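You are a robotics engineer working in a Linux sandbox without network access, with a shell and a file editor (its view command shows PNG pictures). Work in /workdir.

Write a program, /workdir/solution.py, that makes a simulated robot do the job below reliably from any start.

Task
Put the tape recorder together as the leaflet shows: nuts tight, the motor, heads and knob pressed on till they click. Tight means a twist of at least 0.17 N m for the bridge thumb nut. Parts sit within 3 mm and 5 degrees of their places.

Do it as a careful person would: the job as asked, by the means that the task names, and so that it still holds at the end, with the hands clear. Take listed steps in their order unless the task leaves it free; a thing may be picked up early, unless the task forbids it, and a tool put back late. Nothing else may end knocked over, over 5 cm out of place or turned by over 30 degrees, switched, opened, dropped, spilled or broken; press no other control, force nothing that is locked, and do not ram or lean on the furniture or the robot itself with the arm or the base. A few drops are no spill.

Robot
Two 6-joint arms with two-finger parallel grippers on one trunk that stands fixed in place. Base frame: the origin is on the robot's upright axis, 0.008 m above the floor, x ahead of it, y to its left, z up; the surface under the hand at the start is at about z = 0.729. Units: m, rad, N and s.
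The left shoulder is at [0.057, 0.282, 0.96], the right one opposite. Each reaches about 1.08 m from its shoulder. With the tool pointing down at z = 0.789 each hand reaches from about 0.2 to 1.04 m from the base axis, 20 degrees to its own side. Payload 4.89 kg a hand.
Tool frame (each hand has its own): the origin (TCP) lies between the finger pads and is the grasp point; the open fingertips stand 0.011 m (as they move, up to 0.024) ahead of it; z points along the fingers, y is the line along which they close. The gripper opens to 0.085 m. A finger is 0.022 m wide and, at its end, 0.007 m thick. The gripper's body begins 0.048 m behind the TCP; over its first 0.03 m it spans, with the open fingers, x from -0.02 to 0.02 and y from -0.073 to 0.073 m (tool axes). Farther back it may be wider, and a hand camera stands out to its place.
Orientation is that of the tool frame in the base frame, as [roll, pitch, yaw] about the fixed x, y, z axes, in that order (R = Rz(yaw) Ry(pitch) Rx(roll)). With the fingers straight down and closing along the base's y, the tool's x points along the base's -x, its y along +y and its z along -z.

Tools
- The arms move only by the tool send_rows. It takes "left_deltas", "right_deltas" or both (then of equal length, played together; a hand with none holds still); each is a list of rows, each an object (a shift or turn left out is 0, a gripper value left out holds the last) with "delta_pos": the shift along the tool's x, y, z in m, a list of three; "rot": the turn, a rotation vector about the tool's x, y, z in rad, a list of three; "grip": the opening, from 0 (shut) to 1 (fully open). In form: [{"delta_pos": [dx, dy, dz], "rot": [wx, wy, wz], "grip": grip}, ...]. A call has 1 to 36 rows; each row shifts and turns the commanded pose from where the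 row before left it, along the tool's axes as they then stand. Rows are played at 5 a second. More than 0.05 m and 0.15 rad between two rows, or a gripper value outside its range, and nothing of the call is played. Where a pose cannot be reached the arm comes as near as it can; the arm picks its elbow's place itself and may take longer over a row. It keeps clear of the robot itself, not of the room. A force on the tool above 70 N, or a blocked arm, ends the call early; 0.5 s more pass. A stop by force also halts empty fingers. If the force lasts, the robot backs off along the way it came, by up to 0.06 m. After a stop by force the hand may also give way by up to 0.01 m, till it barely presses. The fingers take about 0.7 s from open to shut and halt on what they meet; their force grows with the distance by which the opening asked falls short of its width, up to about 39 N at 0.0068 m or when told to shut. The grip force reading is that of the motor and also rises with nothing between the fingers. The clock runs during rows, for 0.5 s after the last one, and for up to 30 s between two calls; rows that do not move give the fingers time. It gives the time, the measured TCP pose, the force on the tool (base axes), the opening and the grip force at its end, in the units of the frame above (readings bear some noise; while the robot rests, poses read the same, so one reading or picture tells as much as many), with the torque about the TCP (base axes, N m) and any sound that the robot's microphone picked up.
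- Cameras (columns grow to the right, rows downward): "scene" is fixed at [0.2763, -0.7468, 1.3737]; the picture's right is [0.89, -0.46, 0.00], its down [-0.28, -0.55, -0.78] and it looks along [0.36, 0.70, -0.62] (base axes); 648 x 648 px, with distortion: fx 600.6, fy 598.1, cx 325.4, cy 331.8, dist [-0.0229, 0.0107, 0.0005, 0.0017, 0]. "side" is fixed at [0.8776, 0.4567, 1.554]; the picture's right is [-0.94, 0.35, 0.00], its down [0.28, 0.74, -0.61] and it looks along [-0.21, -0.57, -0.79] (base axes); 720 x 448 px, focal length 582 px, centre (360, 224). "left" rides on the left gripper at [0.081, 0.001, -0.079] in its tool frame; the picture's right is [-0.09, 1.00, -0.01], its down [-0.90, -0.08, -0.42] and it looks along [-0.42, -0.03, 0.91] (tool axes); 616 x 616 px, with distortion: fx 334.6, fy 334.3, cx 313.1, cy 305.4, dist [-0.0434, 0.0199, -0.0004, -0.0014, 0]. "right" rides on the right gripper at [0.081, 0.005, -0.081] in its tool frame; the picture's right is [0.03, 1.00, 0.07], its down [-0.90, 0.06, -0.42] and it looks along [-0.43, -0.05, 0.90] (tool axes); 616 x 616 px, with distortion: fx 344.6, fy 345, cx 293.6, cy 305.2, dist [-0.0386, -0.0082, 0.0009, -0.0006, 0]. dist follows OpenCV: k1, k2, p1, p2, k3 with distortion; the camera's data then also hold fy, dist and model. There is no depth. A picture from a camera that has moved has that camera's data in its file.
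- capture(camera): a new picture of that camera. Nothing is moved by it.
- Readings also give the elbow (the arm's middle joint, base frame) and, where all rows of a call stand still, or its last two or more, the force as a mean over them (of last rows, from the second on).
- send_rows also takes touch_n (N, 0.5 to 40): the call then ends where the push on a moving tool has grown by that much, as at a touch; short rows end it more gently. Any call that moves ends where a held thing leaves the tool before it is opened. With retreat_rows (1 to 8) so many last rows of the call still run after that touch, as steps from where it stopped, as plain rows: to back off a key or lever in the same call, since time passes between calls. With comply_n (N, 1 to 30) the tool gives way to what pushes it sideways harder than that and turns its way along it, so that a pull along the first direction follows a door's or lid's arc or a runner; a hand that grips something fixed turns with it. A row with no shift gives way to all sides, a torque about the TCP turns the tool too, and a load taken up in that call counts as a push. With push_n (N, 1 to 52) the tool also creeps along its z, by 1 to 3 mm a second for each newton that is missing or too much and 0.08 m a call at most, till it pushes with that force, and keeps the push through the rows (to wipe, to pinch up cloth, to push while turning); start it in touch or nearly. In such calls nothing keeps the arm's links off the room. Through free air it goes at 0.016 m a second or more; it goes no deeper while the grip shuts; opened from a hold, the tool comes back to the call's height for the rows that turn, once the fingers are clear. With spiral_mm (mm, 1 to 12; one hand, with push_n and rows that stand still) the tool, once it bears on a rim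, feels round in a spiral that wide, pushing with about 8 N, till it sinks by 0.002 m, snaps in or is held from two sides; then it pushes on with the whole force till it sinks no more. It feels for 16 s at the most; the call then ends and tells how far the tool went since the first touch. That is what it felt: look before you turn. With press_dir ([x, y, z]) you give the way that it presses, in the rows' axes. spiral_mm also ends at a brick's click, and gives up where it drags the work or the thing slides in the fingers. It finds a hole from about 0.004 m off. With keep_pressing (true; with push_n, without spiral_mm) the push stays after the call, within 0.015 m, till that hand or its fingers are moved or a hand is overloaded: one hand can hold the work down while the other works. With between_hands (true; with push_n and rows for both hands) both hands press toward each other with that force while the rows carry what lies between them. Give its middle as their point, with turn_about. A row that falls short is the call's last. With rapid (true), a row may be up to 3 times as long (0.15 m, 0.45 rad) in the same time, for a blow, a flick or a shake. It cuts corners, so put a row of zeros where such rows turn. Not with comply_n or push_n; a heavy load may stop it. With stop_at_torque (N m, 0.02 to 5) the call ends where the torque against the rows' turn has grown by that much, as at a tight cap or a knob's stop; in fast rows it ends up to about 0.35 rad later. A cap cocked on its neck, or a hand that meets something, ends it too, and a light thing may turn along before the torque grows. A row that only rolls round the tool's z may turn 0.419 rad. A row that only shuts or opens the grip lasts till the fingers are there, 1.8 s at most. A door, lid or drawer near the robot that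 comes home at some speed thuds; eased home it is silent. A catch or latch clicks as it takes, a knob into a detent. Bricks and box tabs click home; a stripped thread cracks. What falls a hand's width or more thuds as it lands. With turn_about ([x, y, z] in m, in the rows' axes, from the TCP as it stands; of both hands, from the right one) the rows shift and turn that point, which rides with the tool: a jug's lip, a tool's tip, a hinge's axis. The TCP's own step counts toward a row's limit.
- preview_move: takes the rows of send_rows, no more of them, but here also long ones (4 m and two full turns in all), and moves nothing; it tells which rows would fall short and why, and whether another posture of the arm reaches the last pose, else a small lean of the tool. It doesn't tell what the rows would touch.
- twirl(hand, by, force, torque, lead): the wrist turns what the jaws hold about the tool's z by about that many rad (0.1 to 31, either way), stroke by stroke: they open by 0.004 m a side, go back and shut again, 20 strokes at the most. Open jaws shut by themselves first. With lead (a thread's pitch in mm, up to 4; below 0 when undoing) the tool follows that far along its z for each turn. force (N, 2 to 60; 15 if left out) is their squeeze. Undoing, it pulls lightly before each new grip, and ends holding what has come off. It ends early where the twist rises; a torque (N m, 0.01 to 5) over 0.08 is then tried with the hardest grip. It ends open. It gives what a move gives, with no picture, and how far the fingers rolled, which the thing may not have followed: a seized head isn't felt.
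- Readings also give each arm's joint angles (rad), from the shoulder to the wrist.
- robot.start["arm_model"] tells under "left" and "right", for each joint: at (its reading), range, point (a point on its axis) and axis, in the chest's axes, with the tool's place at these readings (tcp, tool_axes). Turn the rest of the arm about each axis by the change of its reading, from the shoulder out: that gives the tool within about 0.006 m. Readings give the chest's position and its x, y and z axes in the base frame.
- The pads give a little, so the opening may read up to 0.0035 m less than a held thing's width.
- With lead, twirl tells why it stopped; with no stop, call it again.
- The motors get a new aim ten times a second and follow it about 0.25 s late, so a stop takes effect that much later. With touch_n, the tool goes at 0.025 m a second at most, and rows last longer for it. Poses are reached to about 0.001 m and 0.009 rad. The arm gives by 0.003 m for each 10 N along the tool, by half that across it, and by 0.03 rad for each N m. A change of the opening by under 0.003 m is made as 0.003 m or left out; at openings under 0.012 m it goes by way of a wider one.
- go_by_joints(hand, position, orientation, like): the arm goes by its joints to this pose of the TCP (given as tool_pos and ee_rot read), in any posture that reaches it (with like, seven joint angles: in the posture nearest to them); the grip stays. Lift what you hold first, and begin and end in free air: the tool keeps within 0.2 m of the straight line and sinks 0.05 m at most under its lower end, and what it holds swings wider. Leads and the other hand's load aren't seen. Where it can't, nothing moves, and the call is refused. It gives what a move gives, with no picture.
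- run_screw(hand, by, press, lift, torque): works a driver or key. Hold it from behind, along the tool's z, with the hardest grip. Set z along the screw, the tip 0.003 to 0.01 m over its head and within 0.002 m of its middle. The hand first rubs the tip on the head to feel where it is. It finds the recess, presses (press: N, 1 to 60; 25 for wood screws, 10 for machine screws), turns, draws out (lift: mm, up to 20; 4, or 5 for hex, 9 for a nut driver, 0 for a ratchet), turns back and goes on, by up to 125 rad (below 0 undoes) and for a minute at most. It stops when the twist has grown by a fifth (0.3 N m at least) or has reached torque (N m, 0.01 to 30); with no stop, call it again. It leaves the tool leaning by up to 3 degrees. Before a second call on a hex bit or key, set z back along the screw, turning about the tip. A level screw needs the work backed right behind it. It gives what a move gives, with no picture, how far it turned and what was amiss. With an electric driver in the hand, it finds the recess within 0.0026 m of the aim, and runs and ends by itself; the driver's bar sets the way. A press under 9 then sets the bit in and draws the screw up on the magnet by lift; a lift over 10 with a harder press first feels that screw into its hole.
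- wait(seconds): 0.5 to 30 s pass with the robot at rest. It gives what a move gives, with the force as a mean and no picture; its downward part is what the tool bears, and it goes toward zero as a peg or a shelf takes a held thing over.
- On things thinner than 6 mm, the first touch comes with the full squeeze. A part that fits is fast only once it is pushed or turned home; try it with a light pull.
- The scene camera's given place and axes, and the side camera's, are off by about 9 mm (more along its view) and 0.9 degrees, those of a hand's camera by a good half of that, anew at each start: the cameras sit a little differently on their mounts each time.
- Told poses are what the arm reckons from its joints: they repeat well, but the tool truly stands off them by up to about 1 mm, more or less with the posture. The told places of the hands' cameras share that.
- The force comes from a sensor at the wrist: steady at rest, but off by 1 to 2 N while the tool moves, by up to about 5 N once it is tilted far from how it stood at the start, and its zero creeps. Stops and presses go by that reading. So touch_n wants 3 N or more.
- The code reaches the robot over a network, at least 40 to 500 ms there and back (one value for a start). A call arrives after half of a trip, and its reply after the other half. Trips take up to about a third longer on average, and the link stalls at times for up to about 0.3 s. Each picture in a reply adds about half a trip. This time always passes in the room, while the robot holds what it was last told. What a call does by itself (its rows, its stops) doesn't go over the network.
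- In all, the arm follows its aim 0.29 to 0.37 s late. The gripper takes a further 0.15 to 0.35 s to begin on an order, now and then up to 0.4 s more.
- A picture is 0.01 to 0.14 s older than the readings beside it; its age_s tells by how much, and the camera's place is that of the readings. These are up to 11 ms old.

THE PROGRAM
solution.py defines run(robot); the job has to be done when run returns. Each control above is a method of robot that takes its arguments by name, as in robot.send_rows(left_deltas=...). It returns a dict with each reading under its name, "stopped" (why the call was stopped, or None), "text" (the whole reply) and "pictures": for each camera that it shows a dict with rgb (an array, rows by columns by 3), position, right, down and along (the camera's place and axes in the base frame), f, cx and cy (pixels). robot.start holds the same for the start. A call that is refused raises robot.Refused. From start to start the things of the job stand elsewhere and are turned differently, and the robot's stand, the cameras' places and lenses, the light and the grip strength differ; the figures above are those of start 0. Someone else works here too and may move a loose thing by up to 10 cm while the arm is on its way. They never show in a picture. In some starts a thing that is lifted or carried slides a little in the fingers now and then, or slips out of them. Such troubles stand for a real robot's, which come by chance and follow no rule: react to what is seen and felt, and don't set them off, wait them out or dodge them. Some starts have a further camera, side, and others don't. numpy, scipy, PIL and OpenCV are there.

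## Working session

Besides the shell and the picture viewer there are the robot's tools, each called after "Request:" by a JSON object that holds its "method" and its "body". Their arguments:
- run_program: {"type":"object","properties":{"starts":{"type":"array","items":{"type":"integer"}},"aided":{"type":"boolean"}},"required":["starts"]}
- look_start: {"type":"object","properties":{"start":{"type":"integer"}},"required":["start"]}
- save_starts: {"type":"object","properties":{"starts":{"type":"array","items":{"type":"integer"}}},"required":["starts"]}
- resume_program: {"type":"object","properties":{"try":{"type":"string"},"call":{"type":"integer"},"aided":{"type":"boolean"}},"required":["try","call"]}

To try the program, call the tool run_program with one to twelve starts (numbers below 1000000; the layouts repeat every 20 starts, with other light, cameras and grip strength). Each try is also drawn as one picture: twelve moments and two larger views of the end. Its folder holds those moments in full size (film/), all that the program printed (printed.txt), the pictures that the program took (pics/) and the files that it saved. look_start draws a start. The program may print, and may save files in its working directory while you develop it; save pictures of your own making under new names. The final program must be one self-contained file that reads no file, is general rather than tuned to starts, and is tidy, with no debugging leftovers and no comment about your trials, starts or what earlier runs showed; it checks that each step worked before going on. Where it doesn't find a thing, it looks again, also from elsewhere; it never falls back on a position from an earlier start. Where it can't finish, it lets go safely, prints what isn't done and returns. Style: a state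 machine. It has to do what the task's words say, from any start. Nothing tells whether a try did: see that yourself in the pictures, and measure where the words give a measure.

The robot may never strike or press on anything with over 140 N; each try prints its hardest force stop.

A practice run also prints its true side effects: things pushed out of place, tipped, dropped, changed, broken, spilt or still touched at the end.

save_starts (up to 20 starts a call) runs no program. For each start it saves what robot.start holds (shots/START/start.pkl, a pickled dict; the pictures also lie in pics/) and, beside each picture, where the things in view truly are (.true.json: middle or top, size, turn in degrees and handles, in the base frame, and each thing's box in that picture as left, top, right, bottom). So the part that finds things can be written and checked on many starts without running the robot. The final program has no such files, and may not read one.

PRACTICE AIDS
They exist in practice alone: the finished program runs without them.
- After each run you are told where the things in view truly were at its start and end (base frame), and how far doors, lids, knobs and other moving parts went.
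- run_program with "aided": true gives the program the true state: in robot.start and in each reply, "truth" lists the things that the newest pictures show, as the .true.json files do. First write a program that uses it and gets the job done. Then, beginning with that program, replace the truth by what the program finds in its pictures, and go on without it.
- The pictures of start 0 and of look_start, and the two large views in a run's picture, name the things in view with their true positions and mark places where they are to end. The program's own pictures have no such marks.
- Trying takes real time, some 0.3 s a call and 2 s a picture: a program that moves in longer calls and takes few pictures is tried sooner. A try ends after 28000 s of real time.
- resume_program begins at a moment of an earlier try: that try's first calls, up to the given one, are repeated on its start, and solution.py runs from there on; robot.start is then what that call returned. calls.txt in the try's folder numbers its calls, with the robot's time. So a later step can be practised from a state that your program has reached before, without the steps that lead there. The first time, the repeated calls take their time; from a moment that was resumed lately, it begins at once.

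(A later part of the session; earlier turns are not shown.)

```bash
cd /workdir && cat parts/40_arm.py dev/tail.py build.py
```

```text
# -------------------------------------------------------------------------------------------------------------- arms

ROW_STEP, ROW_TURN, ROWS_PER_CALL = 0.045, 0.14, 36
FULL_GAP = 0.085
SQUEEZE = 0.009  # how far the opening asked falls short of a width for the full grip
STILL = {'delta_pos': [0, 0, 0]}


class Slipped(Exception):
    """The held part has left the fingers."""


class Blocked(Exception):
    """The hand did not get where it was sent."""


def grip_row(gap):
    return {'grip': float(np.clip(gap / FULL_GAP, 0, 1))}


def roll_rows(angle, count):
    return [{'rot': [0, 0, float(angle / count)]}] * count


class Arm:
    """One arm with its gripper and camera. Each move starts from the measured pose, which takes out earlier errors."""

    def __init__(self, robot, side):
        self.robot, self.side = robot, side
        self.sign = 1 if side == 'left' else -1
        self.parking = pose((0.4, self.sign * 0.45, 1.035), tool_axes(0))
        self.camera_fix = np.eye(4)
        self.mat_colour = np.full(3, 145.0)
        self.held_gap, self.clicked = None, False
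        self.read(robot.start)
        model = robot.start['arm_model'][side]
        points = np.array(model['point']) + robot.start['chest position']
        across = np.array(model['axis'][1])
        self.base = points[0]
        self.upper_arm, self.forearm = (np.linalg.norm(np.cross(points[b] - points[a], across))
                                        for a, b in ((1, 3), (3, 4)))
        self.side_step = (points[6] - points[0]) @ across
        self.wrist_step = abs((points[6] - points[5]) @ model['axis'][5])
        self.hand_length = abs((np.array(model['tcp']) - model['point'][5]) @ model['axis'][6])

    def read(self, reply):
        def reading(name):
            return reply[f'{self.side}_{name}']
        self.tool = pose(reading('tool_pos'), Rotation.from_euler('xyz', reading('ee_rot')).as_matrix())
        self.force, self.torque = np.array(reading('ft_force')), np.array(reading('wrist_torque'))
        self.gap, self.stopped = reading('finger_gap'), reply['stopped'] or ''
        self.clicked |= any(sound in str(reply.get('heard')) for sound in ('snap', 'click'))
        if self.held_gap and ('left the tool' in self.stopped or self.gap < self.held_gap - 0.005):
            self.held_gap = None
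            raise Slipped

    def posture(self, tool):
        """The arm's heading and the places of its wrist joints for a tool pose."""
        outer = tool[:3, 3] - self.hand_length * tool[:3, 2]
        way = heading(outer - self.base) - np.arcsin(self.side_step / max(apart(outer, self.base), 0.2))
        across = np.array([-np.sin(way), np.cos(way), 0])
        middle = outer + self.wrist_step * unit(np.cross(across, tool[:3, 2]))
        return way, outer, middle, middle - self.side_step * across

    def roll(self, tool):
        """The hand's turn against the arm's heading, which the last joint has to make."""
        return wrapped(tool_yaw(tool) - self.posture(tool)[0])

    def strain(self, tool):
        """Zero for an easy pose, one at the end of the arm's reach or of its wrist's turn."""
        stretch = np.linalg.norm(self.posture(tool)[3] - self.base)
        far = (stretch - (self.upper_arm + self.forearm - 0.046)) / 0.04
        return max(0.0, far, (0.26 - stretch) / 0.08, (abs(self.roll(tool)) - 120 * DEG) / (40 * DEG))

    def effort(self, tool):
        """What a pose costs the arm; it likes its own side, and keeps away from where the other hand waits."""
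        strain = max(self.strain(tool), 2.0 - apart(self.posture(tool)[1], self.parking[:3, 3] * (1, -1, 1)) / 0.17)
        across = max(0.0, -self.sign * tool[1, 3])
        return np.inf if strain >= 1 else 2 * strain ** 2 + 0.05 * abs(self.roll(tool)) + across

    def route(self, start, goal, step=ROW_STEP):
        """Poses, a row apart, on the straight way; the hand turns the way round that its last joint allows."""
        spin = self.roll(goal) + self.posture(goal)[0] - self.roll(start) - self.posture(start)[0]
        tilt = turn_vector((turn(UP * spin) @ start[:3, :3]).T @ goal[:3, :3])
        shift = goal[:3, 3] - start[:3, 3]
        count = int(np.ceil(max(np.linalg.norm(shift) / step, np.hypot(spin, np.linalg.norm(tilt)) / ROW_TURN, 1)))
        return [pose(start[:3, 3] + shift * part, turn(UP * spin * part) @ start[:3, :3] @ turn(tilt * part))
                for part in np.linspace(0, 1, count + 1)]

    def send(self, rows, **options):
        self.read(self.robot.send_rows(**{f'{self.side}_deltas': rows}, **options))

    def move(self, goal, step=ROW_STEP, gap=None, **options):
        """Goes to the goal on a straight line and tells whether it got there without a stop."""
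        poses = self.route(self.tool, goal, step)
        steps = [inverse(before) @ after for before, after in zip(poses, poses[1:])]
        rows = [{'delta_pos': each[:3, 3].tolist(), 'rot': turn_vector(each[:3, :3]).tolist()} for each in steps]
        if gap is not None:
            rows[0].update(grip_row(gap))
        for first in range(0, len(rows), ROWS_PER_CALL):
            self.send(rows[first:first + ROWS_PER_CALL], **options)
            if self.stopped:
                return False
        return True

    def lift(self, height, step=0.01, **options):
        return self.move(shifted(self.tool, UP * height), step, **options)

    def sink(self, level, force, step=0.003):
        """Goes straight down to a level, or till it touches; gives how far above the level it stands."""
        self.lift(level - self.tool[2, 3], step, touch_n=force)
        return self.tool[2, 3] - level

    def settle(self, goal):
        """Comes down to the goal anew till the play of the joints is taken out."""
        for _ in range(4):
            error = inverse(goal) @ self.tool
            if apart(goal[:3, 3], self.tool[:3, 3]) < 0.2 * MM and np.linalg.norm(turn_vector(error[:3, :3])) < 0.003:
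                return
            self.move(shifted(goal, UP * 0.005))
            self.lift(-0.005)

    def grip(self, gap):
        self.send([grip_row(gap)])

    def let_go(self, play):
        self.held_gap = None
        self.grip(self.gap + play)

    def look(self):
        self.read(self.robot.wait(seconds=0.5))
        return View(self.robot.capture(camera=self.side)['pictures'][self.side], self)


import pickle, sys, time, traceback
np.set_printoptions(precision=1, suppress=True, linewidth=250)
_NAMES={'case':CASE,'head bridge':BRIDGE,'flywheel':FLYWHEEL,'motor':MOTOR,'platter':PLATTER,'nut':NUT,'guide':GUIDE,'knob':KNOB,'idler':IDLER,'pinch':ROLLER,'erase':ERASE_HEAD,'play':PLAY_HEAD,'full':FULL_REEL,'empty':EMPTY_REEL}
_KINDS={k.name:k for k in _NAMES.values()}
def snapshot(j,state):
    b=j.bench;T=lambda L:[(t.kind.name,t.frame.copy()) for t in L];p=j.plan
    return dict(state=state.name,level=b.level,scale=b.scale,bare=np.packbits(b.bare),mat=np.packbits(b.mat),boards=b.boards.astype(np.float16),fringes=b.fringes.astype(np.float16),assembly=T(b.assembly),loose=T(b.loose),decoys=T(b.decoys),
        arms=[(a.camera_fix,a.mat_colour,a.held_gap,a.clicked) for a in j.arms],arm=j.arms.index(j.arm),steps=[LEAFLET.index(s) for s in j.steps],part=b.loose.index(j.part) if j.part in b.loose else None,
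        plan=p and p.arm and (p.cost,j.arms.index(p.arm),vars(p.grasp).copy(),p.pick,p.put,p.to_seat),extra={k:v for k,v in vars(j).items() if k not in('robot','bench','arms','arm','steps','tries','views','part','plan')})
def restore(j,s):
    b=j.bench;b.level,b.scale,b.boards=s['level'],s['scale'],s['boards'].astype(float);b.fringes=s['fringes'].astype(float);U=lambda x:np.unpackbits(x)[:b.bare.size].reshape(b.bare.shape)>0;b.bare,b.mat=U(s['bare']),U(s['mat'])
    for k in('assembly','loose','decoys'): setattr(b,k,[Thing(_KINDS[n],b.shape(_KINDS[n]),f.copy()) for n,f in s[k]])
    for a,v in zip(j.arms,s['arms']): a.camera_fix,a.mat_colour,a.held_gap,a.clicked=v
    j.arm=j.arms[s['arm']];j.steps=[LEAFLET[i] for i in s['steps']];j.part=None if s['part'] is None else b.loose[s['part']];vars(j).update(s['extra'])
    if s['plan']: c,a,g,*r=s['plan'];j.plan=Plan(c,j.arms[a],Grasp(**g),*r)
    return State[s['state']]
NOTES=[]
def note(*a): NOTES.append(' '.join(str(x) for x in a))
def mm(v): return '('+' '.join('%.1f'%(1000*x) for x in v)+')'
def dg(R): return '<'+' '.join('%.1f'%x for x in turn_vector(R[:3,:3])/DEG)+'>'
def wrap(owner,name,before=None,after=None):
    get,put=(owner.get,owner.__setitem__) if isinstance(owner,dict) else (lambda n:getattr(owner,n),lambda n,f:setattr(owner,n,f))
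    f=get(name)
    def g(*a,**k):
        m=before(*a,**k) if before else None
        r=f(*a,**k)
        if after: after(r,m,*a,**k)
        return r
    put(name,g)
def instrument(G):
    caller=lambda:sys._getframe(3).f_code.co_name
    def fitted(r,m,t,views,*a,**k):
        c=caller()
        if c in('aim','grasp','check','feel_load'):
            R=(views[-1].tool if views and c!='check' else np.eye(4))[:3,:3];note('fit',t.kind.name[:4],mm(R.T@(t.middle-m.middle)),dg(R.T@t.frame[:3,:3]@m.frame[:3,:3].T@R))
    wrap(G,'fit',lambda t,*a,**k:t.at(t.frame.copy()),fitted)
    wrap(G,'grade',None,lambda r,m,*a,**k:caller() in('grasp','check','calibrate','aim') and note('s%.2f'%r.score))
    wrap(G,'locate',None,lambda r,m,t,*a:note('loc s%.2f'%r.score,mm(r.middle-t.middle),'tilt %.0f'%(r.tilt/DEG),'turn %.0f'%(np.linalg.norm(turn_vector(r.frame[:3,:3]@t.frame[:3,:3].T))/DEG)))
    wrap(Job,'track_case',lambda j,*a:j.bench.case.frame.copy(),lambda r,m,j,v,bl=():note('case',mm((j.bench.case.frame-m)[:3,3]),'%.1f'%(turn_vector(m[:3,:3].T@j.bench.case.frame[:3,:3])[2]/DEG),'s%.2f'%grade(j.bench.case.at(j.bench.case.frame),v,[*j.bench.assembly[1:],*bl]).score,'' if r else 'LOST'))
    wrap(Planner,'plan',lambda *a:time.process_time(),lambda p,m,s,*a:note('plan %.1f'%p.cost,*([p.arm.side,'seat' if p.to_seat else 'mat','g%.1f'%p.grasp.cost,'lean %.0f>%.0f'%(np.arccos(-p.pick[2,2])/DEG,np.arccos(min(1,-p.put[2,2]))/DEG)] if p.arm else []),'%.0fs'%(time.process_time()-m)))
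    wrap(Arm,'sink',None,lambda r,m,a,*x,**k:note('sink %.1f%s'%(r*1000,'T' if a.stopped else '')))
    wrap(Arm,'settle',lambda a,g:a.robot.count,lambda r,m,a,g:note('settle%d'%((a.robot.count-m)//2),mm((a.tool-g)[:3,3])))
    def sent(r,z,a,rows,**k):
        if 'push_n' in k: note('%s%d dz%.1f F%s%s'%('spiral' if 'spiral_mm' in k else 'push',k['push_n'],(a.tool[2,3]-z)*1000,a.force.round(0),' CLICK' if a.clicked else ''))
        if 'torque' in a.stopped or k.get('stop_at_torque',0)>.15: note('tq%.2f%s@%d'%(k['stop_at_torque'],'!' if a.stopped else '-',a.robot.count))
        if a.stopped and not any(w in a.stopped for w in('as was asked','torque grew','it sank')): note('STOP',a.stopped[:90])
    wrap(Arm,'send',lambda a,*x,**k:a.tool[2,3],sent)
    def heard(a,reply):
        if reply.get('heard'): note('HEARD',reply['heard'])
        for k,v in reply.items():
            if 'out of reach' in k or 'block' in k: note('REACH',k[:12],v)
        if 'left the tool' in (reply['stopped'] or ''): note('SLIP',np.round(reply[a.side+'_tool_pos'],3).tolist())
    wrap(Arm,'read',heard)
    wrap(Bench,'take_stock',lambda b,*a:len(b.loose),lambda r,n,b,w,*a:w and note('stock',len(w),*['%s %.2f%s'%(t.kind.name[:4],t.score,'' if len(w)>2 else mm(t.middle)+' t%.0f'%(t.tilt/DEG)) for t in b.loose[n:]]))
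def against_truth(j):
    truth=getattr(j.robot,'truth',None);p=j.part
    ts=[t for t in truth or [] if p and next((k for n,k in _NAMES.items() if n in t['name']),None) is p.kind]
    if ts:
        t=min(ts,key=lambda t:apart(t['centre'],p.middle));return ' TRUE %s t%d y%d'%(mm(np.array(t['centre'])-p.middle),t['tilt'],wrapped(t['yaw']*DEG-heading(p.frame[:3,0]))/DEG if not p.kind.is_round else 0)
    return ''
def run(robot):
    robot=Recorder(robot);instrument(Job.run.__globals__);j=Job(robot);state=State.FIND_CASE;out=open('trace.txt','w');snaps=open('snaps.pkl','wb');odd=[]
    if RESUME: state=restore(j,pickle.loads(RESUME))
    try:
        while state is not State.END:
            n=robot.count;pickle.dump((n,snapshot(j,state)),snaps);snaps.flush();name=j.steps[0].kind.name if j.steps else '-';robot.truth=None
            nxt=j.advance(state)
            print('%d t%.0f %s %s>%s:'%(n,robot.time,name,state.name,nxt.name),'; '.join(NOTES)+against_truth(j),file=out,flush=True)
            if nxt.name in('HUNT','RECOVER','PRESS') or nxt.name=='INSPECT' and state.name not in('CHOOSE','SET_DOWN') or nxt.name=='TAKE_STOCK' and state.name!='CALIBRATE': odd.append('%s:%s>%s%s'%(name,state.name,nxt.name,'(slip)' if 'SLIP' in ' '.join(NOTES) else ''))
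            NOTES.clear();state=nxt
            if len(LEAFLET)-len(j.steps)>=UNTIL and state is State.CHOOSE: state=State.LEAVE
    except Exception:
        print(NOTES,traceback.format_exc()[-700:],file=out,flush=True);print(traceback.format_exc()[-400:])
    print('left',len(j.steps),'t%.0f'%robot.time,' '.join(odd[:14]))
import sys,glob,pickle
a=dict(x.split('=') for x in sys.argv[1:] if '=' in x)
s=''.join(open(f).read() for f in sorted(glob.glob('parts/*.py')))
if 'final' not in sys.argv:
    snap=None
    if 'run' in a:
        f=open('runs/%s/snaps.pkl'%a['run'],'rb')
        try:
            while True:
                n,x=pickle.load(f)
                if n==int(a['call']): snap=x
        except EOFError: pass
        snap['state']=a.get('state',snap['state']);print(snap['state']);snap=pickle.dumps(snap)
    import zlib,base64
    s+=open('dev/rec.py').read()+'\nimport zlib,base64\nUNTIL=%s\nRESUME=%s\n'%(a.get('until',99),snap and 'zlib.decompress(base64.b64decode(%r))'%base64.b64encode(zlib.compress(snap)))+open('dev/tail.py').read()
open('solution.py','w').write(s);compile(s,'s','exec');print(s.count('\n'),'lines')
```

```bash
cd /workdir && cat parts/30_vision.py parts/45_finding.py
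```

```text
# ---------------------------------------------------------------------------------------------------------- pictures

EDGE_NOISE = 0.7  # pixels
FAINT = 0.018  # the slope of the log brightness, per cell, below which an edge is lost in the grain
DIRECTIONS = 12
COMPASS = np.array([(np.cos(angle), np.sin(angle), 0) for angle in full_circle(16) + np.pi / 16])
ANY = (-999, 999)
SOFTNESS = (7, 0.12, 0.2)
PAINTS = {  # ranges of hue, saturation and brightness, where the mat is a grey of brightness one
    'red': ((-16, 10), (0.33, 1), ANY), 'orange': ((12, 33), (0.55, 1), ANY), 'tan': ((14, 36), (0.25, 0.6), ANY),
    'brass': ((29, 54), (0.33, 1), ANY), 'yellow': ((34, 58), (0.45, 1), ANY), 'green': ((118, 158), (0.22, 1), ANY),
    'blue': ((204, 228), (0.38, 1), ANY), 'cream': (ANY, (0, 0.2), (0.6, 9)), 'steel': (ANY, (0, 0.13), (0.3, 9)),
    'white': (ANY, (0, 0.1), (0.7, 9)), 'dark': (ANY, (0, 0.2), (0, 1.1)), 'black': (ANY, ANY, (0, 0.5))}


class View:
    """A picture of a hand's camera, with the state of that hand."""

    def __init__(self, picture, arm):
        self.arm, self.tool, self.gap = arm, arm.tool.copy(), arm.gap
        self.fingers = Shape(finger_pieces(arm.gap))
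        self.image = cv2.GaussianBlur(np.asarray(picture['rgb'], np.float32), (0, 0), 0.7)
        axes = np.column_stack([picture['right'], picture['down'], picture['along']])
        self.told = pose(picture['position'], Rotation.from_matrix(axes).as_matrix())
        self.focal = np.array([picture['f'], picture.get('fy', picture['f'])])
        self.centre = np.array([picture['cx'], picture['cy']])
        self.lens = np.asarray(picture.get('dist', np.zeros(5)), float)

    @property
    def frame(self):
        return self.told @ self.arm.camera_fix

    @property
    def eye(self):
        return self.frame[:3, 3]

    def project(self, points):
        points = apply(inverse(self.frame), points)
        depth = np.maximum(points[..., 2], 1e-3)
        x, y = np.clip(points[..., 0] / depth, -1.5, 1.5), np.clip(points[..., 1] / depth, -1.5, 1.5)
        k1, k2, p1, p2, k3 = self.lens
        square = x * x + y * y
        radial = 1 + square * (k1 + square * (k2 + square * k3))
        return np.stack([x * radial + 2 * p1 * x * y + p2 * (square + 2 * x * x),
                         y * radial + 2 * p2 * x * y + p1 * (square + 2 * y * y)], axis=-1) * self.focal + self.centre

    def rays(self, pixels):
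        plane = cv2.undistortPoints(((pixels - self.centre) / self.focal)[:, None], np.eye(3), self.lens)[:, 0]
        return unit(np.column_stack([plane, np.ones(len(plane))])) @ self.frame[:3, :3].T

    def shows(self, points, margin=4 * MM):
        """Which points lie in the picture and clear of the fingers."""
        to_tool, pixels = inverse(self.tool), self.project(points)
        return ((pixels > 6) & (pixels < np.array(self.image.shape[1::-1]) - 7)).all(axis=1) \
            & ~self.fingers.hides(apply(to_tool, points), apply(to_tool, self.eye), margin)

    def sample(self, pixels):
        places = np.asarray(pixels, np.float32).reshape(len(pixels), -1, 2)
        colours = cv2.remap(self.image, places, None, cv2.INTER_CUBIC, borderMode=cv2.BORDER_REPLICATE)
        return colours.reshape(*pixels.shape[:-1], 3)

    def snap(self, pixels, normals, reach):
        """How far along each normal the nearest clear edge lies, in pixels, and how much that is worth."""
        steps = np.arange(-reach - 1, reach + 1.01, 0.5)
        along = normals[:, ::-1] * (1, -1)
        places = pixels[:, None, None] + steps[:, None, None] * normals[:, None, None] \
            + np.array([[-1], [0], [1]]) * along[:, None, None]
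        profile = self.sample(places).mean(axis=2)
        slope = np.linalg.norm(profile[:, 2:] - profile[:, :-2], axis=2)
        before, peak, after, steps = slope[:, :-2], slope[:, 1:-1], slope[:, 2:], steps[2:-2]
        merit = np.where((peak >= before) & (peak > after), np.sqrt(peak) * np.exp(-0.7 * (steps / reach) ** 2), 0)
        best = np.arange(len(pixels)), merit.argmax(axis=1)
        before, peak, after, found = before[best], peak[best], after[best], merit[best] > 0
        offsets = np.where(found, steps[best[1]] + (before - after) / 4 / np.minimum(before - 2 * peak + after, -1e-6), 0)
        return offsets, found * peak ** 2 / (peak ** 2 + 64) / (1 + (offsets / (0.3 * reach)) ** 2)

    def measure(self, points, ways, reach):
        """For points on edges: pixels gained across the edge per metre moved, pixels missing, and weights."""
        pixels = self.project(points)
        slopes = np.stack([self.project(points + axis * 1e-5) - pixels for axis in np.eye(3)], axis=1) / 1e-5
        along = (slopes * ways[:, :, None]).sum(axis=1)
        normals = unit(along)[:, ::-1] * (1, -1)
        offsets, weights = self.snap(pixels, normals, reach) if len(points) else (np.zeros(0), np.zeros(0))
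        return (slopes * normals[:, None]).sum(axis=2), offsets, weights / EDGE_NOISE ** 2


@dataclass(eq=False)
class Thing:
    """A part where it was seen."""
    kind: Kind
    shape: Shape
    frame: np.ndarray
    score: float = 0.0

    @property
    def middle(self):
        return apply(self.frame, self.shape.middle)

    @property
    def tilt(self):
        return angle_between(self.frame[:3, 2], UP)

    @property
    def corners(self):
        return apply(self.frame, self.shape.edge_points)

    def at(self, frame):
        return Thing(self.kind, self.shape, frame)

    def turned(self, axes):
        """The thing turned in its own frame, about its middle."""
        return self.at(self.frame @ pose(self.shape.middle, axes) @ pose(-self.shape.middle))

    def hides(self, points, eye, margin=-0.1 * MM):
        back = inverse(self.frame)
        return self.shape.hides(apply(back, points), apply(back, eye), margin)

    def outline(self, eye):
        """The points and directions of the edges that the thing turns to the eye."""
        eye = apply(inverse(self.frame), eye)
        points, ways = self.shape.edges(eye)
        seen = ~self.shape.hides(points, eye)
        return apply(self.frame, points[seen]), ways[seen] @ self.frame[:3, :3].T


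def in_sight(points, eye, blockers):
    seen = np.ones(len(points), bool)
    for blocker in blockers:
        seen &= ~blocker.hides(points, eye, 0.8 * MM)
    return seen


def edge_terms(thing, view, reach, blockers=(), margin=4 * MM):
    points, ways = thing.outline(view.eye)
    seen = view.shows(points, margin) & in_sight(points, view.eye, blockers)
    return (points[seen], *view.measure(points[seen], ways[seen], reach))


def motion_columns(points, slopes, frame):
    """What a small shift and turn in a frame does to the edges' offsets."""
    return np.hstack([slopes @ frame[:3, :3], np.cross(points - frame[:3, 3], slopes) @ frame[:3, :3]])


def motion(values):
    return pose(values[:3], turn(values[3:6]))


def solve(terms, values, spreads):
    """One step of weighted least squares, with the values drawn toward zero by their spreads."""
    columns, offsets, weights = (np.concatenate(column) for column in zip(*terms))
    stiffness = 1 / np.asarray(spreads) ** 2
    return values + np.linalg.solve(columns.T @ (columns * weights[:, None]) + np.diag(stiffness),
                                    columns.T @ (offsets * weights) - stiffness * values)


def fit(thing, views, freedom, blockers=(), reaches=(4, 3, 2, 2), axes=np.eye(3), margin=4 * MM):
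    """Moves the thing till its edges lie on those in the views. Its freedom is in mm and degrees, along the axes."""
    pivot, first, values = pose(thing.middle, axes), thing.frame, np.zeros(6)
    for reach in reaches if views else ():
        terms = []
        for view in views:
            points, slopes, offsets, weights = edge_terms(thing, view, reach, blockers, margin)
            terms.append((motion_columns(points, slopes, pivot), offsets, weights))
        values = solve(terms, values, np.array(freedom) * np.repeat((MM, DEG), 3))
        thing.frame = pivot @ motion(values) @ inverse(pivot) @ first
    return thing


class Overhead:
    """A patch of a view, redrawn as from straight above, in which a thing's likeness can be slid about."""

    def __init__(self, view, middle, span, margin, cell, stride=1):
        self.view, self.middle, self.cell, self.stride = view, np.array(middle, float), cell, stride
        self.span, self.margin = int(span / cell), int(margin / cell)
        steps = np.arange(-self.span - self.margin, self.span + self.margin + 1) * cell
        self.grid = self.middle + steps[:, None, None] * X + steps[:, None] * Y
        coarse = self.grid[::4, ::4]
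        shown = view.shows(coarse.reshape(-1, 3)).reshape(coarse.shape[:2])
        self.shown = cv2.resize(shown.astype(np.float32), self.grid.shape[:2]) > 0.99
        self.colours = np.maximum(view.sample(view.project(self.grid)) / view.arm.mat_colour, 0.01).astype(np.float32)
        self.paints = {}

    def paint(self, name):
        """How well each cell's hue, saturation and brightness suit a paint."""
        if name not in self.paints:
            hue, saturation, brightness = cv2.split(cv2.cvtColor(self.colours, cv2.COLOR_RGB2HSV))
            match = 1.0
            for value, (low, high), soft in zip(((hue + 60) % 360 - 60, saturation, brightness), PAINTS[name], SOFTNESS):
                match = match * np.clip(1 + np.minimum(value - low, high - value) / soft, 0, 1)
            self.paints[name] = np.where(self.shown, match, np.float32(0.4))
        return self.paints[name]

    def contrast(self):
        """The products of the colour slopes along x and y, without those of soft shadows."""
        levels = np.log(self.colours + 0.15)
        levels = cv2.GaussianBlur(levels, (0, 0), 0.6) - cv2.GaussianBlur(levels, (0, 0), 4)
        along_x, along_y = np.gradient(levels, axis=(0, 1))
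        return [(a * b).sum(axis=2) for a, b in ((along_x, along_x), (along_x, along_y), (along_y, along_y))]

    def plain(self):
        xx, _, yy = self.contrast
        return np.where(self.shown, 1 / (1 + ((xx + yy) / (3 * FAINT) ** 2) ** 2), np.float32(0.7))

    def edges(self):
        """For each direction, how clearly an edge runs that way through each cell."""
        xx, xy, yy = self.contrast
        whole = (xx + yy + FAINT ** 2 + 0.3 * cv2.GaussianBlur(xx + yy, (0, 0), 2.5)) / 1.1
        maps = []
        for angle in np.arange(DIRECTIONS) * np.pi / DIRECTIONS:
            cosine, sine = float(np.cos(angle)), float(np.sin(angle))
            across = (xx * sine ** 2 - 2 * xy * sine * cosine + yy * cosine ** 2) / whole
            clear = np.where(self.shown, np.minimum(across, 1) ** 3, np.float32(0.25))
            maps.append(cv2.dilate(clear, np.ones((2 * self.stride - 1,) * 2)))
        return maps

    def cells(self, points):
        """Where the points appear, in cells from the middle."""
        eye = self.view.eye
        rays = points - eye
        return (eye + rays * (self.middle[2] - eye[2]) / rays[:, 2:] - self.middle)[:, :2] / self.cell

    def slide(self, maps, points):
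        """The mean of the maps at the points, for every level shift within the span."""
        size, stride = 2 * self.span + 1, self.stride
        corners = np.clip(np.rint(self.cells(points)).astype(int) + self.margin, 0, 2 * self.margin)
        total = np.zeros((size, size), np.float32)[::stride, ::stride].copy()
        for values, (row, column) in zip(maps, corners.tolist()):
            total += values[row:row + size:stride, column:column + size:stride]
        return total / max(len(points), 1)

    def likeness(self, thing, blockers=()):
        """How much the patch looks like the thing, by its edges, paints and plain surroundings, for every shift."""
        eye = self.view.eye
        points, ways = thing.outline(eye)
        seen = in_sight(points, eye, blockers)
        runs = self.cells(points[seen] + ways[seen] * 1e-4) - self.cells(points[seen])
        directions = np.rint(heading(runs.T) / np.pi * DIRECTIONS).astype(int) % DIRECTIONS
        scores = self.slide([self.edges[direction] for direction in directions], points[seen])
        spots = apply(thing.frame, thing.shape.spots)
        seen = ~thing.hides(spots, eye) & in_sight(spots, eye, blockers)
        for name in set(thing.shape.paints[seen]) - {''}:
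            scores *= 0.15 + 0.85 * self.slide(itertools.repeat(self.paint(name)),
                                               spots[seen & (thing.shape.paints == name)])
        around = points[(self.cells(points) @ COMPASS[:, :2].T).argmax(axis=0)] + COMPASS * 6 * self.cell
        return scores * (0.3 + 0.7 * self.slide(itertools.repeat(self.plain), around))

    def peak(self, scores):
        """The best score and the shift that gives it."""
        index = np.unravel_index(scores.argmax(), scores.shape)
        return float(scores[index]), np.append((np.array(index) * self.stride - self.span) * self.cell, 0)


# ---------------------------------------------------------------------------------------------------- finding things

def nearest_views(views, points, count, blockers=()):
    """The views that show most of the points, from nearest and not from low down."""
    middle, worth = points.mean(axis=0), {}
    for view in views:
        if angle_between(view.eye - middle, UP) < 66 * DEG:
            share = (view.shows(points) & in_sight(points + UP * 0.003, view.eye, blockers)).mean()
            if share > 0.3:
                worth[view] = share ** 2 / np.linalg.norm(view.eye - middle)
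    return sorted(worth, key=worth.get, reverse=True)[:count]


def grade(thing, views, blockers=()):
    """Scores the thing where it is, by the better of the nearest views that show it."""
    scores = []
    for view in nearest_views(views, thing.corners[::3], 4, blockers):
        cell = np.clip(np.linalg.norm(view.eye - thing.middle) / 330, 0.6 * MM, 1.2 * MM)
        patch = Overhead(view, thing.middle, 1.2 * MM, thing.shape.extent + 0.015, cell)
        scores.append(patch.likeness(thing, blockers).max())
    thing.score = float(sum(sorted(scores)[-3:]) / np.clip(len(scores), 2 if len(views) > 3 else 1, 3))
    return thing


def evidence(thing, views, blockers=()):
    """Counts for the thing each of its edges that the views show, and against it each that they lack."""
    return sum((edge_terms(thing, view, 3, blockers)[3] * EDGE_NOISE ** 2 - 0.25).sum() for view in views)


def rim_sightings(view, middle, span, scales):
    """Where the case's red rim may lie in a view: poses with their scales, either way round."""
    patch = Overhead(view, middle + UP * WASHER * MM, span, 0.165, 1.3 * MM, 3)
    red = cv2.dilate(patch.paint('red'), np.ones((7, 7), np.uint8))
    steps = np.linspace(-0.9, 0.9, 10)
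    square = np.array([(a, b, 0) for step in steps for side in (-1, 1) for a, b in ((step, side), (side, step))])
    found = []
    for scale, yaw in itertools.product(scales, np.arange(0, 180, 3) * DEG):
        frame = pose(patch.middle, turn(UP * yaw))
        rim, inside = (patch.slide([red] * len(square), apply(frame, square * size * scale * MM))
                       for size in ((114.5, 79, 0), (102, 66, 0)))
        score, shift = patch.peak(cv2.GaussianBlur(rim - inside, (0, 0), 0.7))
        found.append((score, shift, yaw, scale))
    score, shift, yaw, scale = max(found, key=lambda entry: entry[0])
    return [(pose(middle + shift, turn(UP * (yaw + flip))), scale) for flip in (0, np.pi) if score > 0.25]


def find_case(views, middle, span, scales):
    """The likeliest case in any of the views, with its scale."""
    found = [(Thing(CASE, None, None), 1.0)]
    for view in views:
        for frame, scale in rim_sightings(view, middle, span, scales):
            case = lock_on(Thing(CASE, Shape(CASE.pieces, scale), frame), view, 0.008, 0.012)
            found.append((grade(case, [view]), scale))
    return max(found, key=lambda entry: entry[0].score)


def pad_terms(view, reach):
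    """The edges of the open finger pads that stand out against the table."""
    tip = tip_reach(view.gap) - 0.4 * MM
    edges = [((-10.6 * MM, 0, tip + z * MM), UP) for z in np.linspace(-33, -6, 10)]
    edges += [((x * MM, 0, tip), X) for x in np.linspace(-6, 6, 8)]
    points = np.array([point + Y * side * view.gap / 2 for side in (-1, 1) for point, _ in edges])
    ways = np.array([way for _, way in edges] * 2)
    points = apply(view.tool, points)
    return (points, *view.measure(points, ways @ view.tool[:3, :3].T, reach))


def lock_on(case, view, span, depth):
    """The case as this view alone shows it, within a level span and a depth of where it is thought to be."""
    patch = Overhead(view, case.frame[:3, 3] + UP * WASHER * MM, span, 0.17, 1.3 * MM)
    lifts = np.outer(np.arange(-depth, depth + 1e-6, 0.003), unit(view.eye - case.middle))
    _, shift, lift = max([(*patch.peak(patch.likeness(case.at(shifted(case.frame, lift)))), lift) for lift in lifts],
                         key=lambda entry: entry[0])
    return fit(case.at(shifted(case.frame, shift + lift)), [view], (4, 4, 4, 1, 1, 2), reaches=(3, 3, 2, 2, 2))


def calibrate(arm, views, case, scale):
    """Finds how a hand's camera sits on its bracket, from the case and the finger pads; gives the case and its scale.

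    The unknowns are the case's pose and scale, the camera's seat, and a small error of the arm in each view.
    """
    spreads = [0.03] * 3 + [0.002, 0.002, 0.1, 0.05] + [0.005] * 3 + [0.01] * 3 + ([3e-4] * 3 + [7e-4] * 3) * len(views)
    values, first_frame, first_told = np.zeros(len(spreads)), case.frame, [view.told for view in views]
    for pad_reach in (0, 0, 10, 7, 5, 3, 2, 2):
        terms = []
        for index, view in enumerate(views):
            seen = case if pad_reach else lock_on(case, view, 0.025, 0.006 if values.any() else 0.03)
            points, slopes, offsets, weights = edge_terms(seen, view, 2)
            thought = apply(case.frame @ inverse(seen.frame), points)
            columns = np.zeros((len(points), len(values)))
            columns[:, :6] = motion_columns(thought, slopes, case.frame)
            columns[:, 6] = (slopes * (thought - case.frame[:3, 3])).sum(axis=1)
            columns[:, 7:13] = columns[:, 13 + 6 * index:19 + 6 * index] = -motion_columns(thought, slopes, view.frame)
            terms.append((columns, offsets + (slopes * (points - thought)).sum(axis=1), weights))
            if pad_reach:
                points, slopes, offsets, weights = pad_terms(view, pad_reach)
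                columns = np.zeros((len(points), len(values)))
                columns[:, 7:13] = -motion_columns(points, slopes, view.frame)
                terms.append((columns, offsets, weights / len(views)))
        values = solve(terms, values, spreads)
        case = Thing(CASE, Shape(CASE.pieces, scale * (1 + values[6])), first_frame @ motion(values))
        arm.camera_fix = motion(values[7:])
        for index, view in enumerate(views):
            told = first_told[index] @ motion(values[13 + 6 * index:])
            view.tool, view.told = told @ inverse(view.told) @ view.tool, told
    return case, scale * (1 + values[6])


def learn_mat_colour(arm, views, level):
    places = np.array([(x, y, level) for x in np.arange(0.45, 0.85, 0.01) for y in np.arange(-0.3, 0.3, 0.01)])
    arm.mat_colour = np.median(np.vstack([view.sample(view.project(places))[view.shows(places, 0.01)]
                                          for view in views if view.arm is arm]), axis=0)


def resting_pose(shape, axes, place):
    """The pose of a shape so turned that lies with its middle over a place."""
    middle = axes @ shape.middle
    return pose(place - np.array([middle[0], middle[1], (shape.edge_points @ axes[2]).min()]), axes)


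def sightings(patch, kind, shape, rests, level, blockers=()):
    """The likeliest few poses of a kind in a patch, on a top at that level."""
    if cv2.blur(patch.paint(kind.key_paint) * (1 - patch.plain) * patch.shown, (7, 7)).max() < 0.15:
        return []
    found = []
    for rest in rests:
        yaws = full_circle(91 if kind is BRIDGE else 1 if kind.is_round and rest % 180 == 0 else 24)
        frames = [resting_pose(shape, turn(UP * yaw) @ turn(X * rest * DEG), (*patch.middle[:2], level)) for yaw in yaws]
        stack = np.array([patch.likeness(Thing(kind, shape, frame), blockers) for frame in frames])
        scores = stack.max(axis=0)
        for _ in range(2):
            score, shift = patch.peak(scores)
            row, column = np.unravel_index(scores.argmax(), scores.shape)
            if score > 0.08:
                found.append(Thing(kind, shape, shifted(frames[stack[:, row, column].argmax()], shift), score))
            cv2.circle(scores, (int(column), int(row)), int(0.015 / patch.cell), 0, -1)
    return found


def thin_out(things, count):
    """The best of the things, each well away from the better ones or lying another way."""
    kept = []
    for thing in sorted(things, key=lambda thing: -thing.score):
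        if all(apart(thing.middle, other.middle) > 0.01 or angle_between(thing.frame[:3, 2], other.frame[:3, 2]) > 0.5
               for other in kept):
            kept.append(thing)
    return kept[:count]


def propped(bridge, views):
    """The bridge lifted and tilted as the views together show it best, for it may lie on its rest or lean against it."""
    patches = [Overhead(view, bridge.middle, 0.015, 0.1, 1.2 * MM, 2) for view in views]
    tilts = [(0, 0), (10, 0), (-10, 0), (20, 0), (-20, 0), (0, 4), (0, -4)]
    level = bridge.turned(bridge.frame[:3, :3].T @ turn(UP * heading(bridge.frame[:3, 0])))
    found = []
    for lift, tilt, yaw in itertools.product(np.arange(-3, 13, 3) * MM, tilts, (-2, 0, 2)):
        thing = level.at(shifted(level.frame, UP * lift)).turned(turn(np.array([*tilt, yaw]) * DEG))
        score, shift = patches[0].peak(sum(patch.likeness(thing) for patch in patches))
        found.append((score, shifted(thing.frame, shift)))
    return bridge.at(max(found, key=lambda entry: entry[0])[1])


def refine(thing, views, blockers, tilting):
    """Fits and grades a sighting, and settles which way round it lies."""
    near = nearest_views(views, thing.corners[::3], 5, blockers)
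    twins = [thing.turned(Rotation.from_euler('xyz', angles, degrees=True).as_matrix()) for angles in thing.kind.twins]
    if thing.kind is BRIDGE and near:
        twins = [fit(propped(twin, near[:3]), near, (5, 5, 5, 10, 10, 5), blockers, (7, 6, 5, 4, 3, 2, 2)) for twin in twins]
    else:
        twins = [fit(twin, near, (3, 3, 1, tilting, tilting, 8), blockers, (4, 3, 2, 2)) for twin in twins]
    return grade(max(twins, key=lambda twin: evidence(twin, near, blockers)), views, blockers)


def locate(thing, views, blockers):
    """The thing as close views show it near its supposed place, whichever way it lies."""
    found = [thing]
    for view in views if thing.kind is not BRIDGE else ():
        patch = Overhead(view, thing.middle, 0.012, thing.shape.extent + 0.02, 0.7 * MM)
        found += sightings(patch, thing.kind, thing.shape, thing.kind.rests, thing.corners[:, 2].min(), blockers)
    likely = thin_out([grade(each, views, blockers) for each in thin_out(found[1:], 8) + found[:1]], 4)
    likely = [refine(each, views, blockers, 4) for each in likely]
    least = 0.75 * max(each.score for each in likely)
    return max((each for each in likely if each.score >= least), key=lambda each: evidence(each, views, blockers))


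def standing_points(views, level):
    """Points high above the table, such as the leaflet's print, from features that two views share."""
    finder, matcher = cv2.SIFT_create(700), cv2.BFMatcher()
    features = []
    for view in views:
        keys, codes = finder.detectAndCompute(view.image.mean(axis=2).astype(np.uint8), None)
        if len(keys) > 1:
            features.append((view, view.rays(np.array([key.pt for key in keys])), codes))
    points = [np.empty((0, 3))]
    for (first, rays, codes), (second, other_rays, other_codes) in itertools.combinations(features, 2):
        base = second.eye - first.eye
        if first.arm is not second.arm or not 0.06 < np.linalg.norm(base) < 0.3:
            continue
        pairs = np.array([(best.queryIdx, best.trainIdx) for best, rival in matcher.knnMatch(codes, other_codes, 2)
                          if best.distance < 0.75 * rival.distance], int).reshape(-1, 2)
        ours, theirs = rays[pairs[:, 0]], other_rays[pairs[:, 1]]
        normals = np.cross(ours, theirs)
        sines = np.maximum(np.linalg.norm(normals, axis=1), 1e-6)
        ranges = (np.cross(base, theirs) * normals).sum(axis=1) / sines ** 2
        meet = (np.abs(normals @ base) / sines < 2 * MM) & (sines > 0.12) & (ranges > 0.13) & (ranges < 0.8)
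        points.append(first.eye + ours[meet] * ranges[meet, None])
    points = np.vstack(points)
    points = np.unique(np.round(points[(points[:, 2] > level + 0.045) & (points[:, 2] < level + 0.35)] / 0.008), axis=0)
    return 0.008 * points[cKDTree(points).query_ball_point(points, 4, return_length=True) >= 4]


def leaning_boards(points, level):
    """Points that fill leaning boards such as the leaflet, and points beside these, where the boards may still reach."""
    chance, step = np.random.default_rng(0), 0.012
    boards, fringes = [np.empty((0, 3))], [np.empty((0, 3))]
    while len(points) >= 18:
        trios = points[chance.integers(len(points), size=(600, 3))]
        normals = unit(np.cross(trios[:, 1] - trios[:, 0], trios[:, 2] - trios[:, 0]))
        leaning = (np.abs(np.abs(normals[:, 2]) - 0.5) < 0.2) & (normals[:, 0] * normals[:, 2] < -0.2)
        on_planes = (np.abs(((points - trios[:, :1]) * normals[:, None]).sum(axis=2)) < 0.007) & leaning[:, None]
        face = points[on_planes[on_planes.sum(axis=1).argmax()]]
        if len(face) < 18:
            break
        middle = face.mean(axis=0)
        normal = np.linalg.svd(face - middle)[2][2]
        along = unit(np.cross(UP, normal))
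        slope = np.cross(normal, along)
        lanes = np.unique(np.rint((face - middle) @ along / step)[:, None] + np.arange(-4, 5))
        sure = np.isin(lanes - 3, lanes) & np.isin(lanes + 3, lanes)
        feet = middle - slope * (middle[2] - level) / slope[2] + np.outer(lanes * step, along)
        for part, rise in itertools.product((1, 0.6, 0.3), np.arange(0, 0.33, step)):
            boards.append(feet[sure] + slope * (1, 1, part) * rise)
            fringes.append(feet[~sure] + slope * (1, 1, part) * rise)
        points = points[np.abs((points - middle) @ normal) > 0.02]
    return np.vstack(boards), np.vstack(fringes)
```

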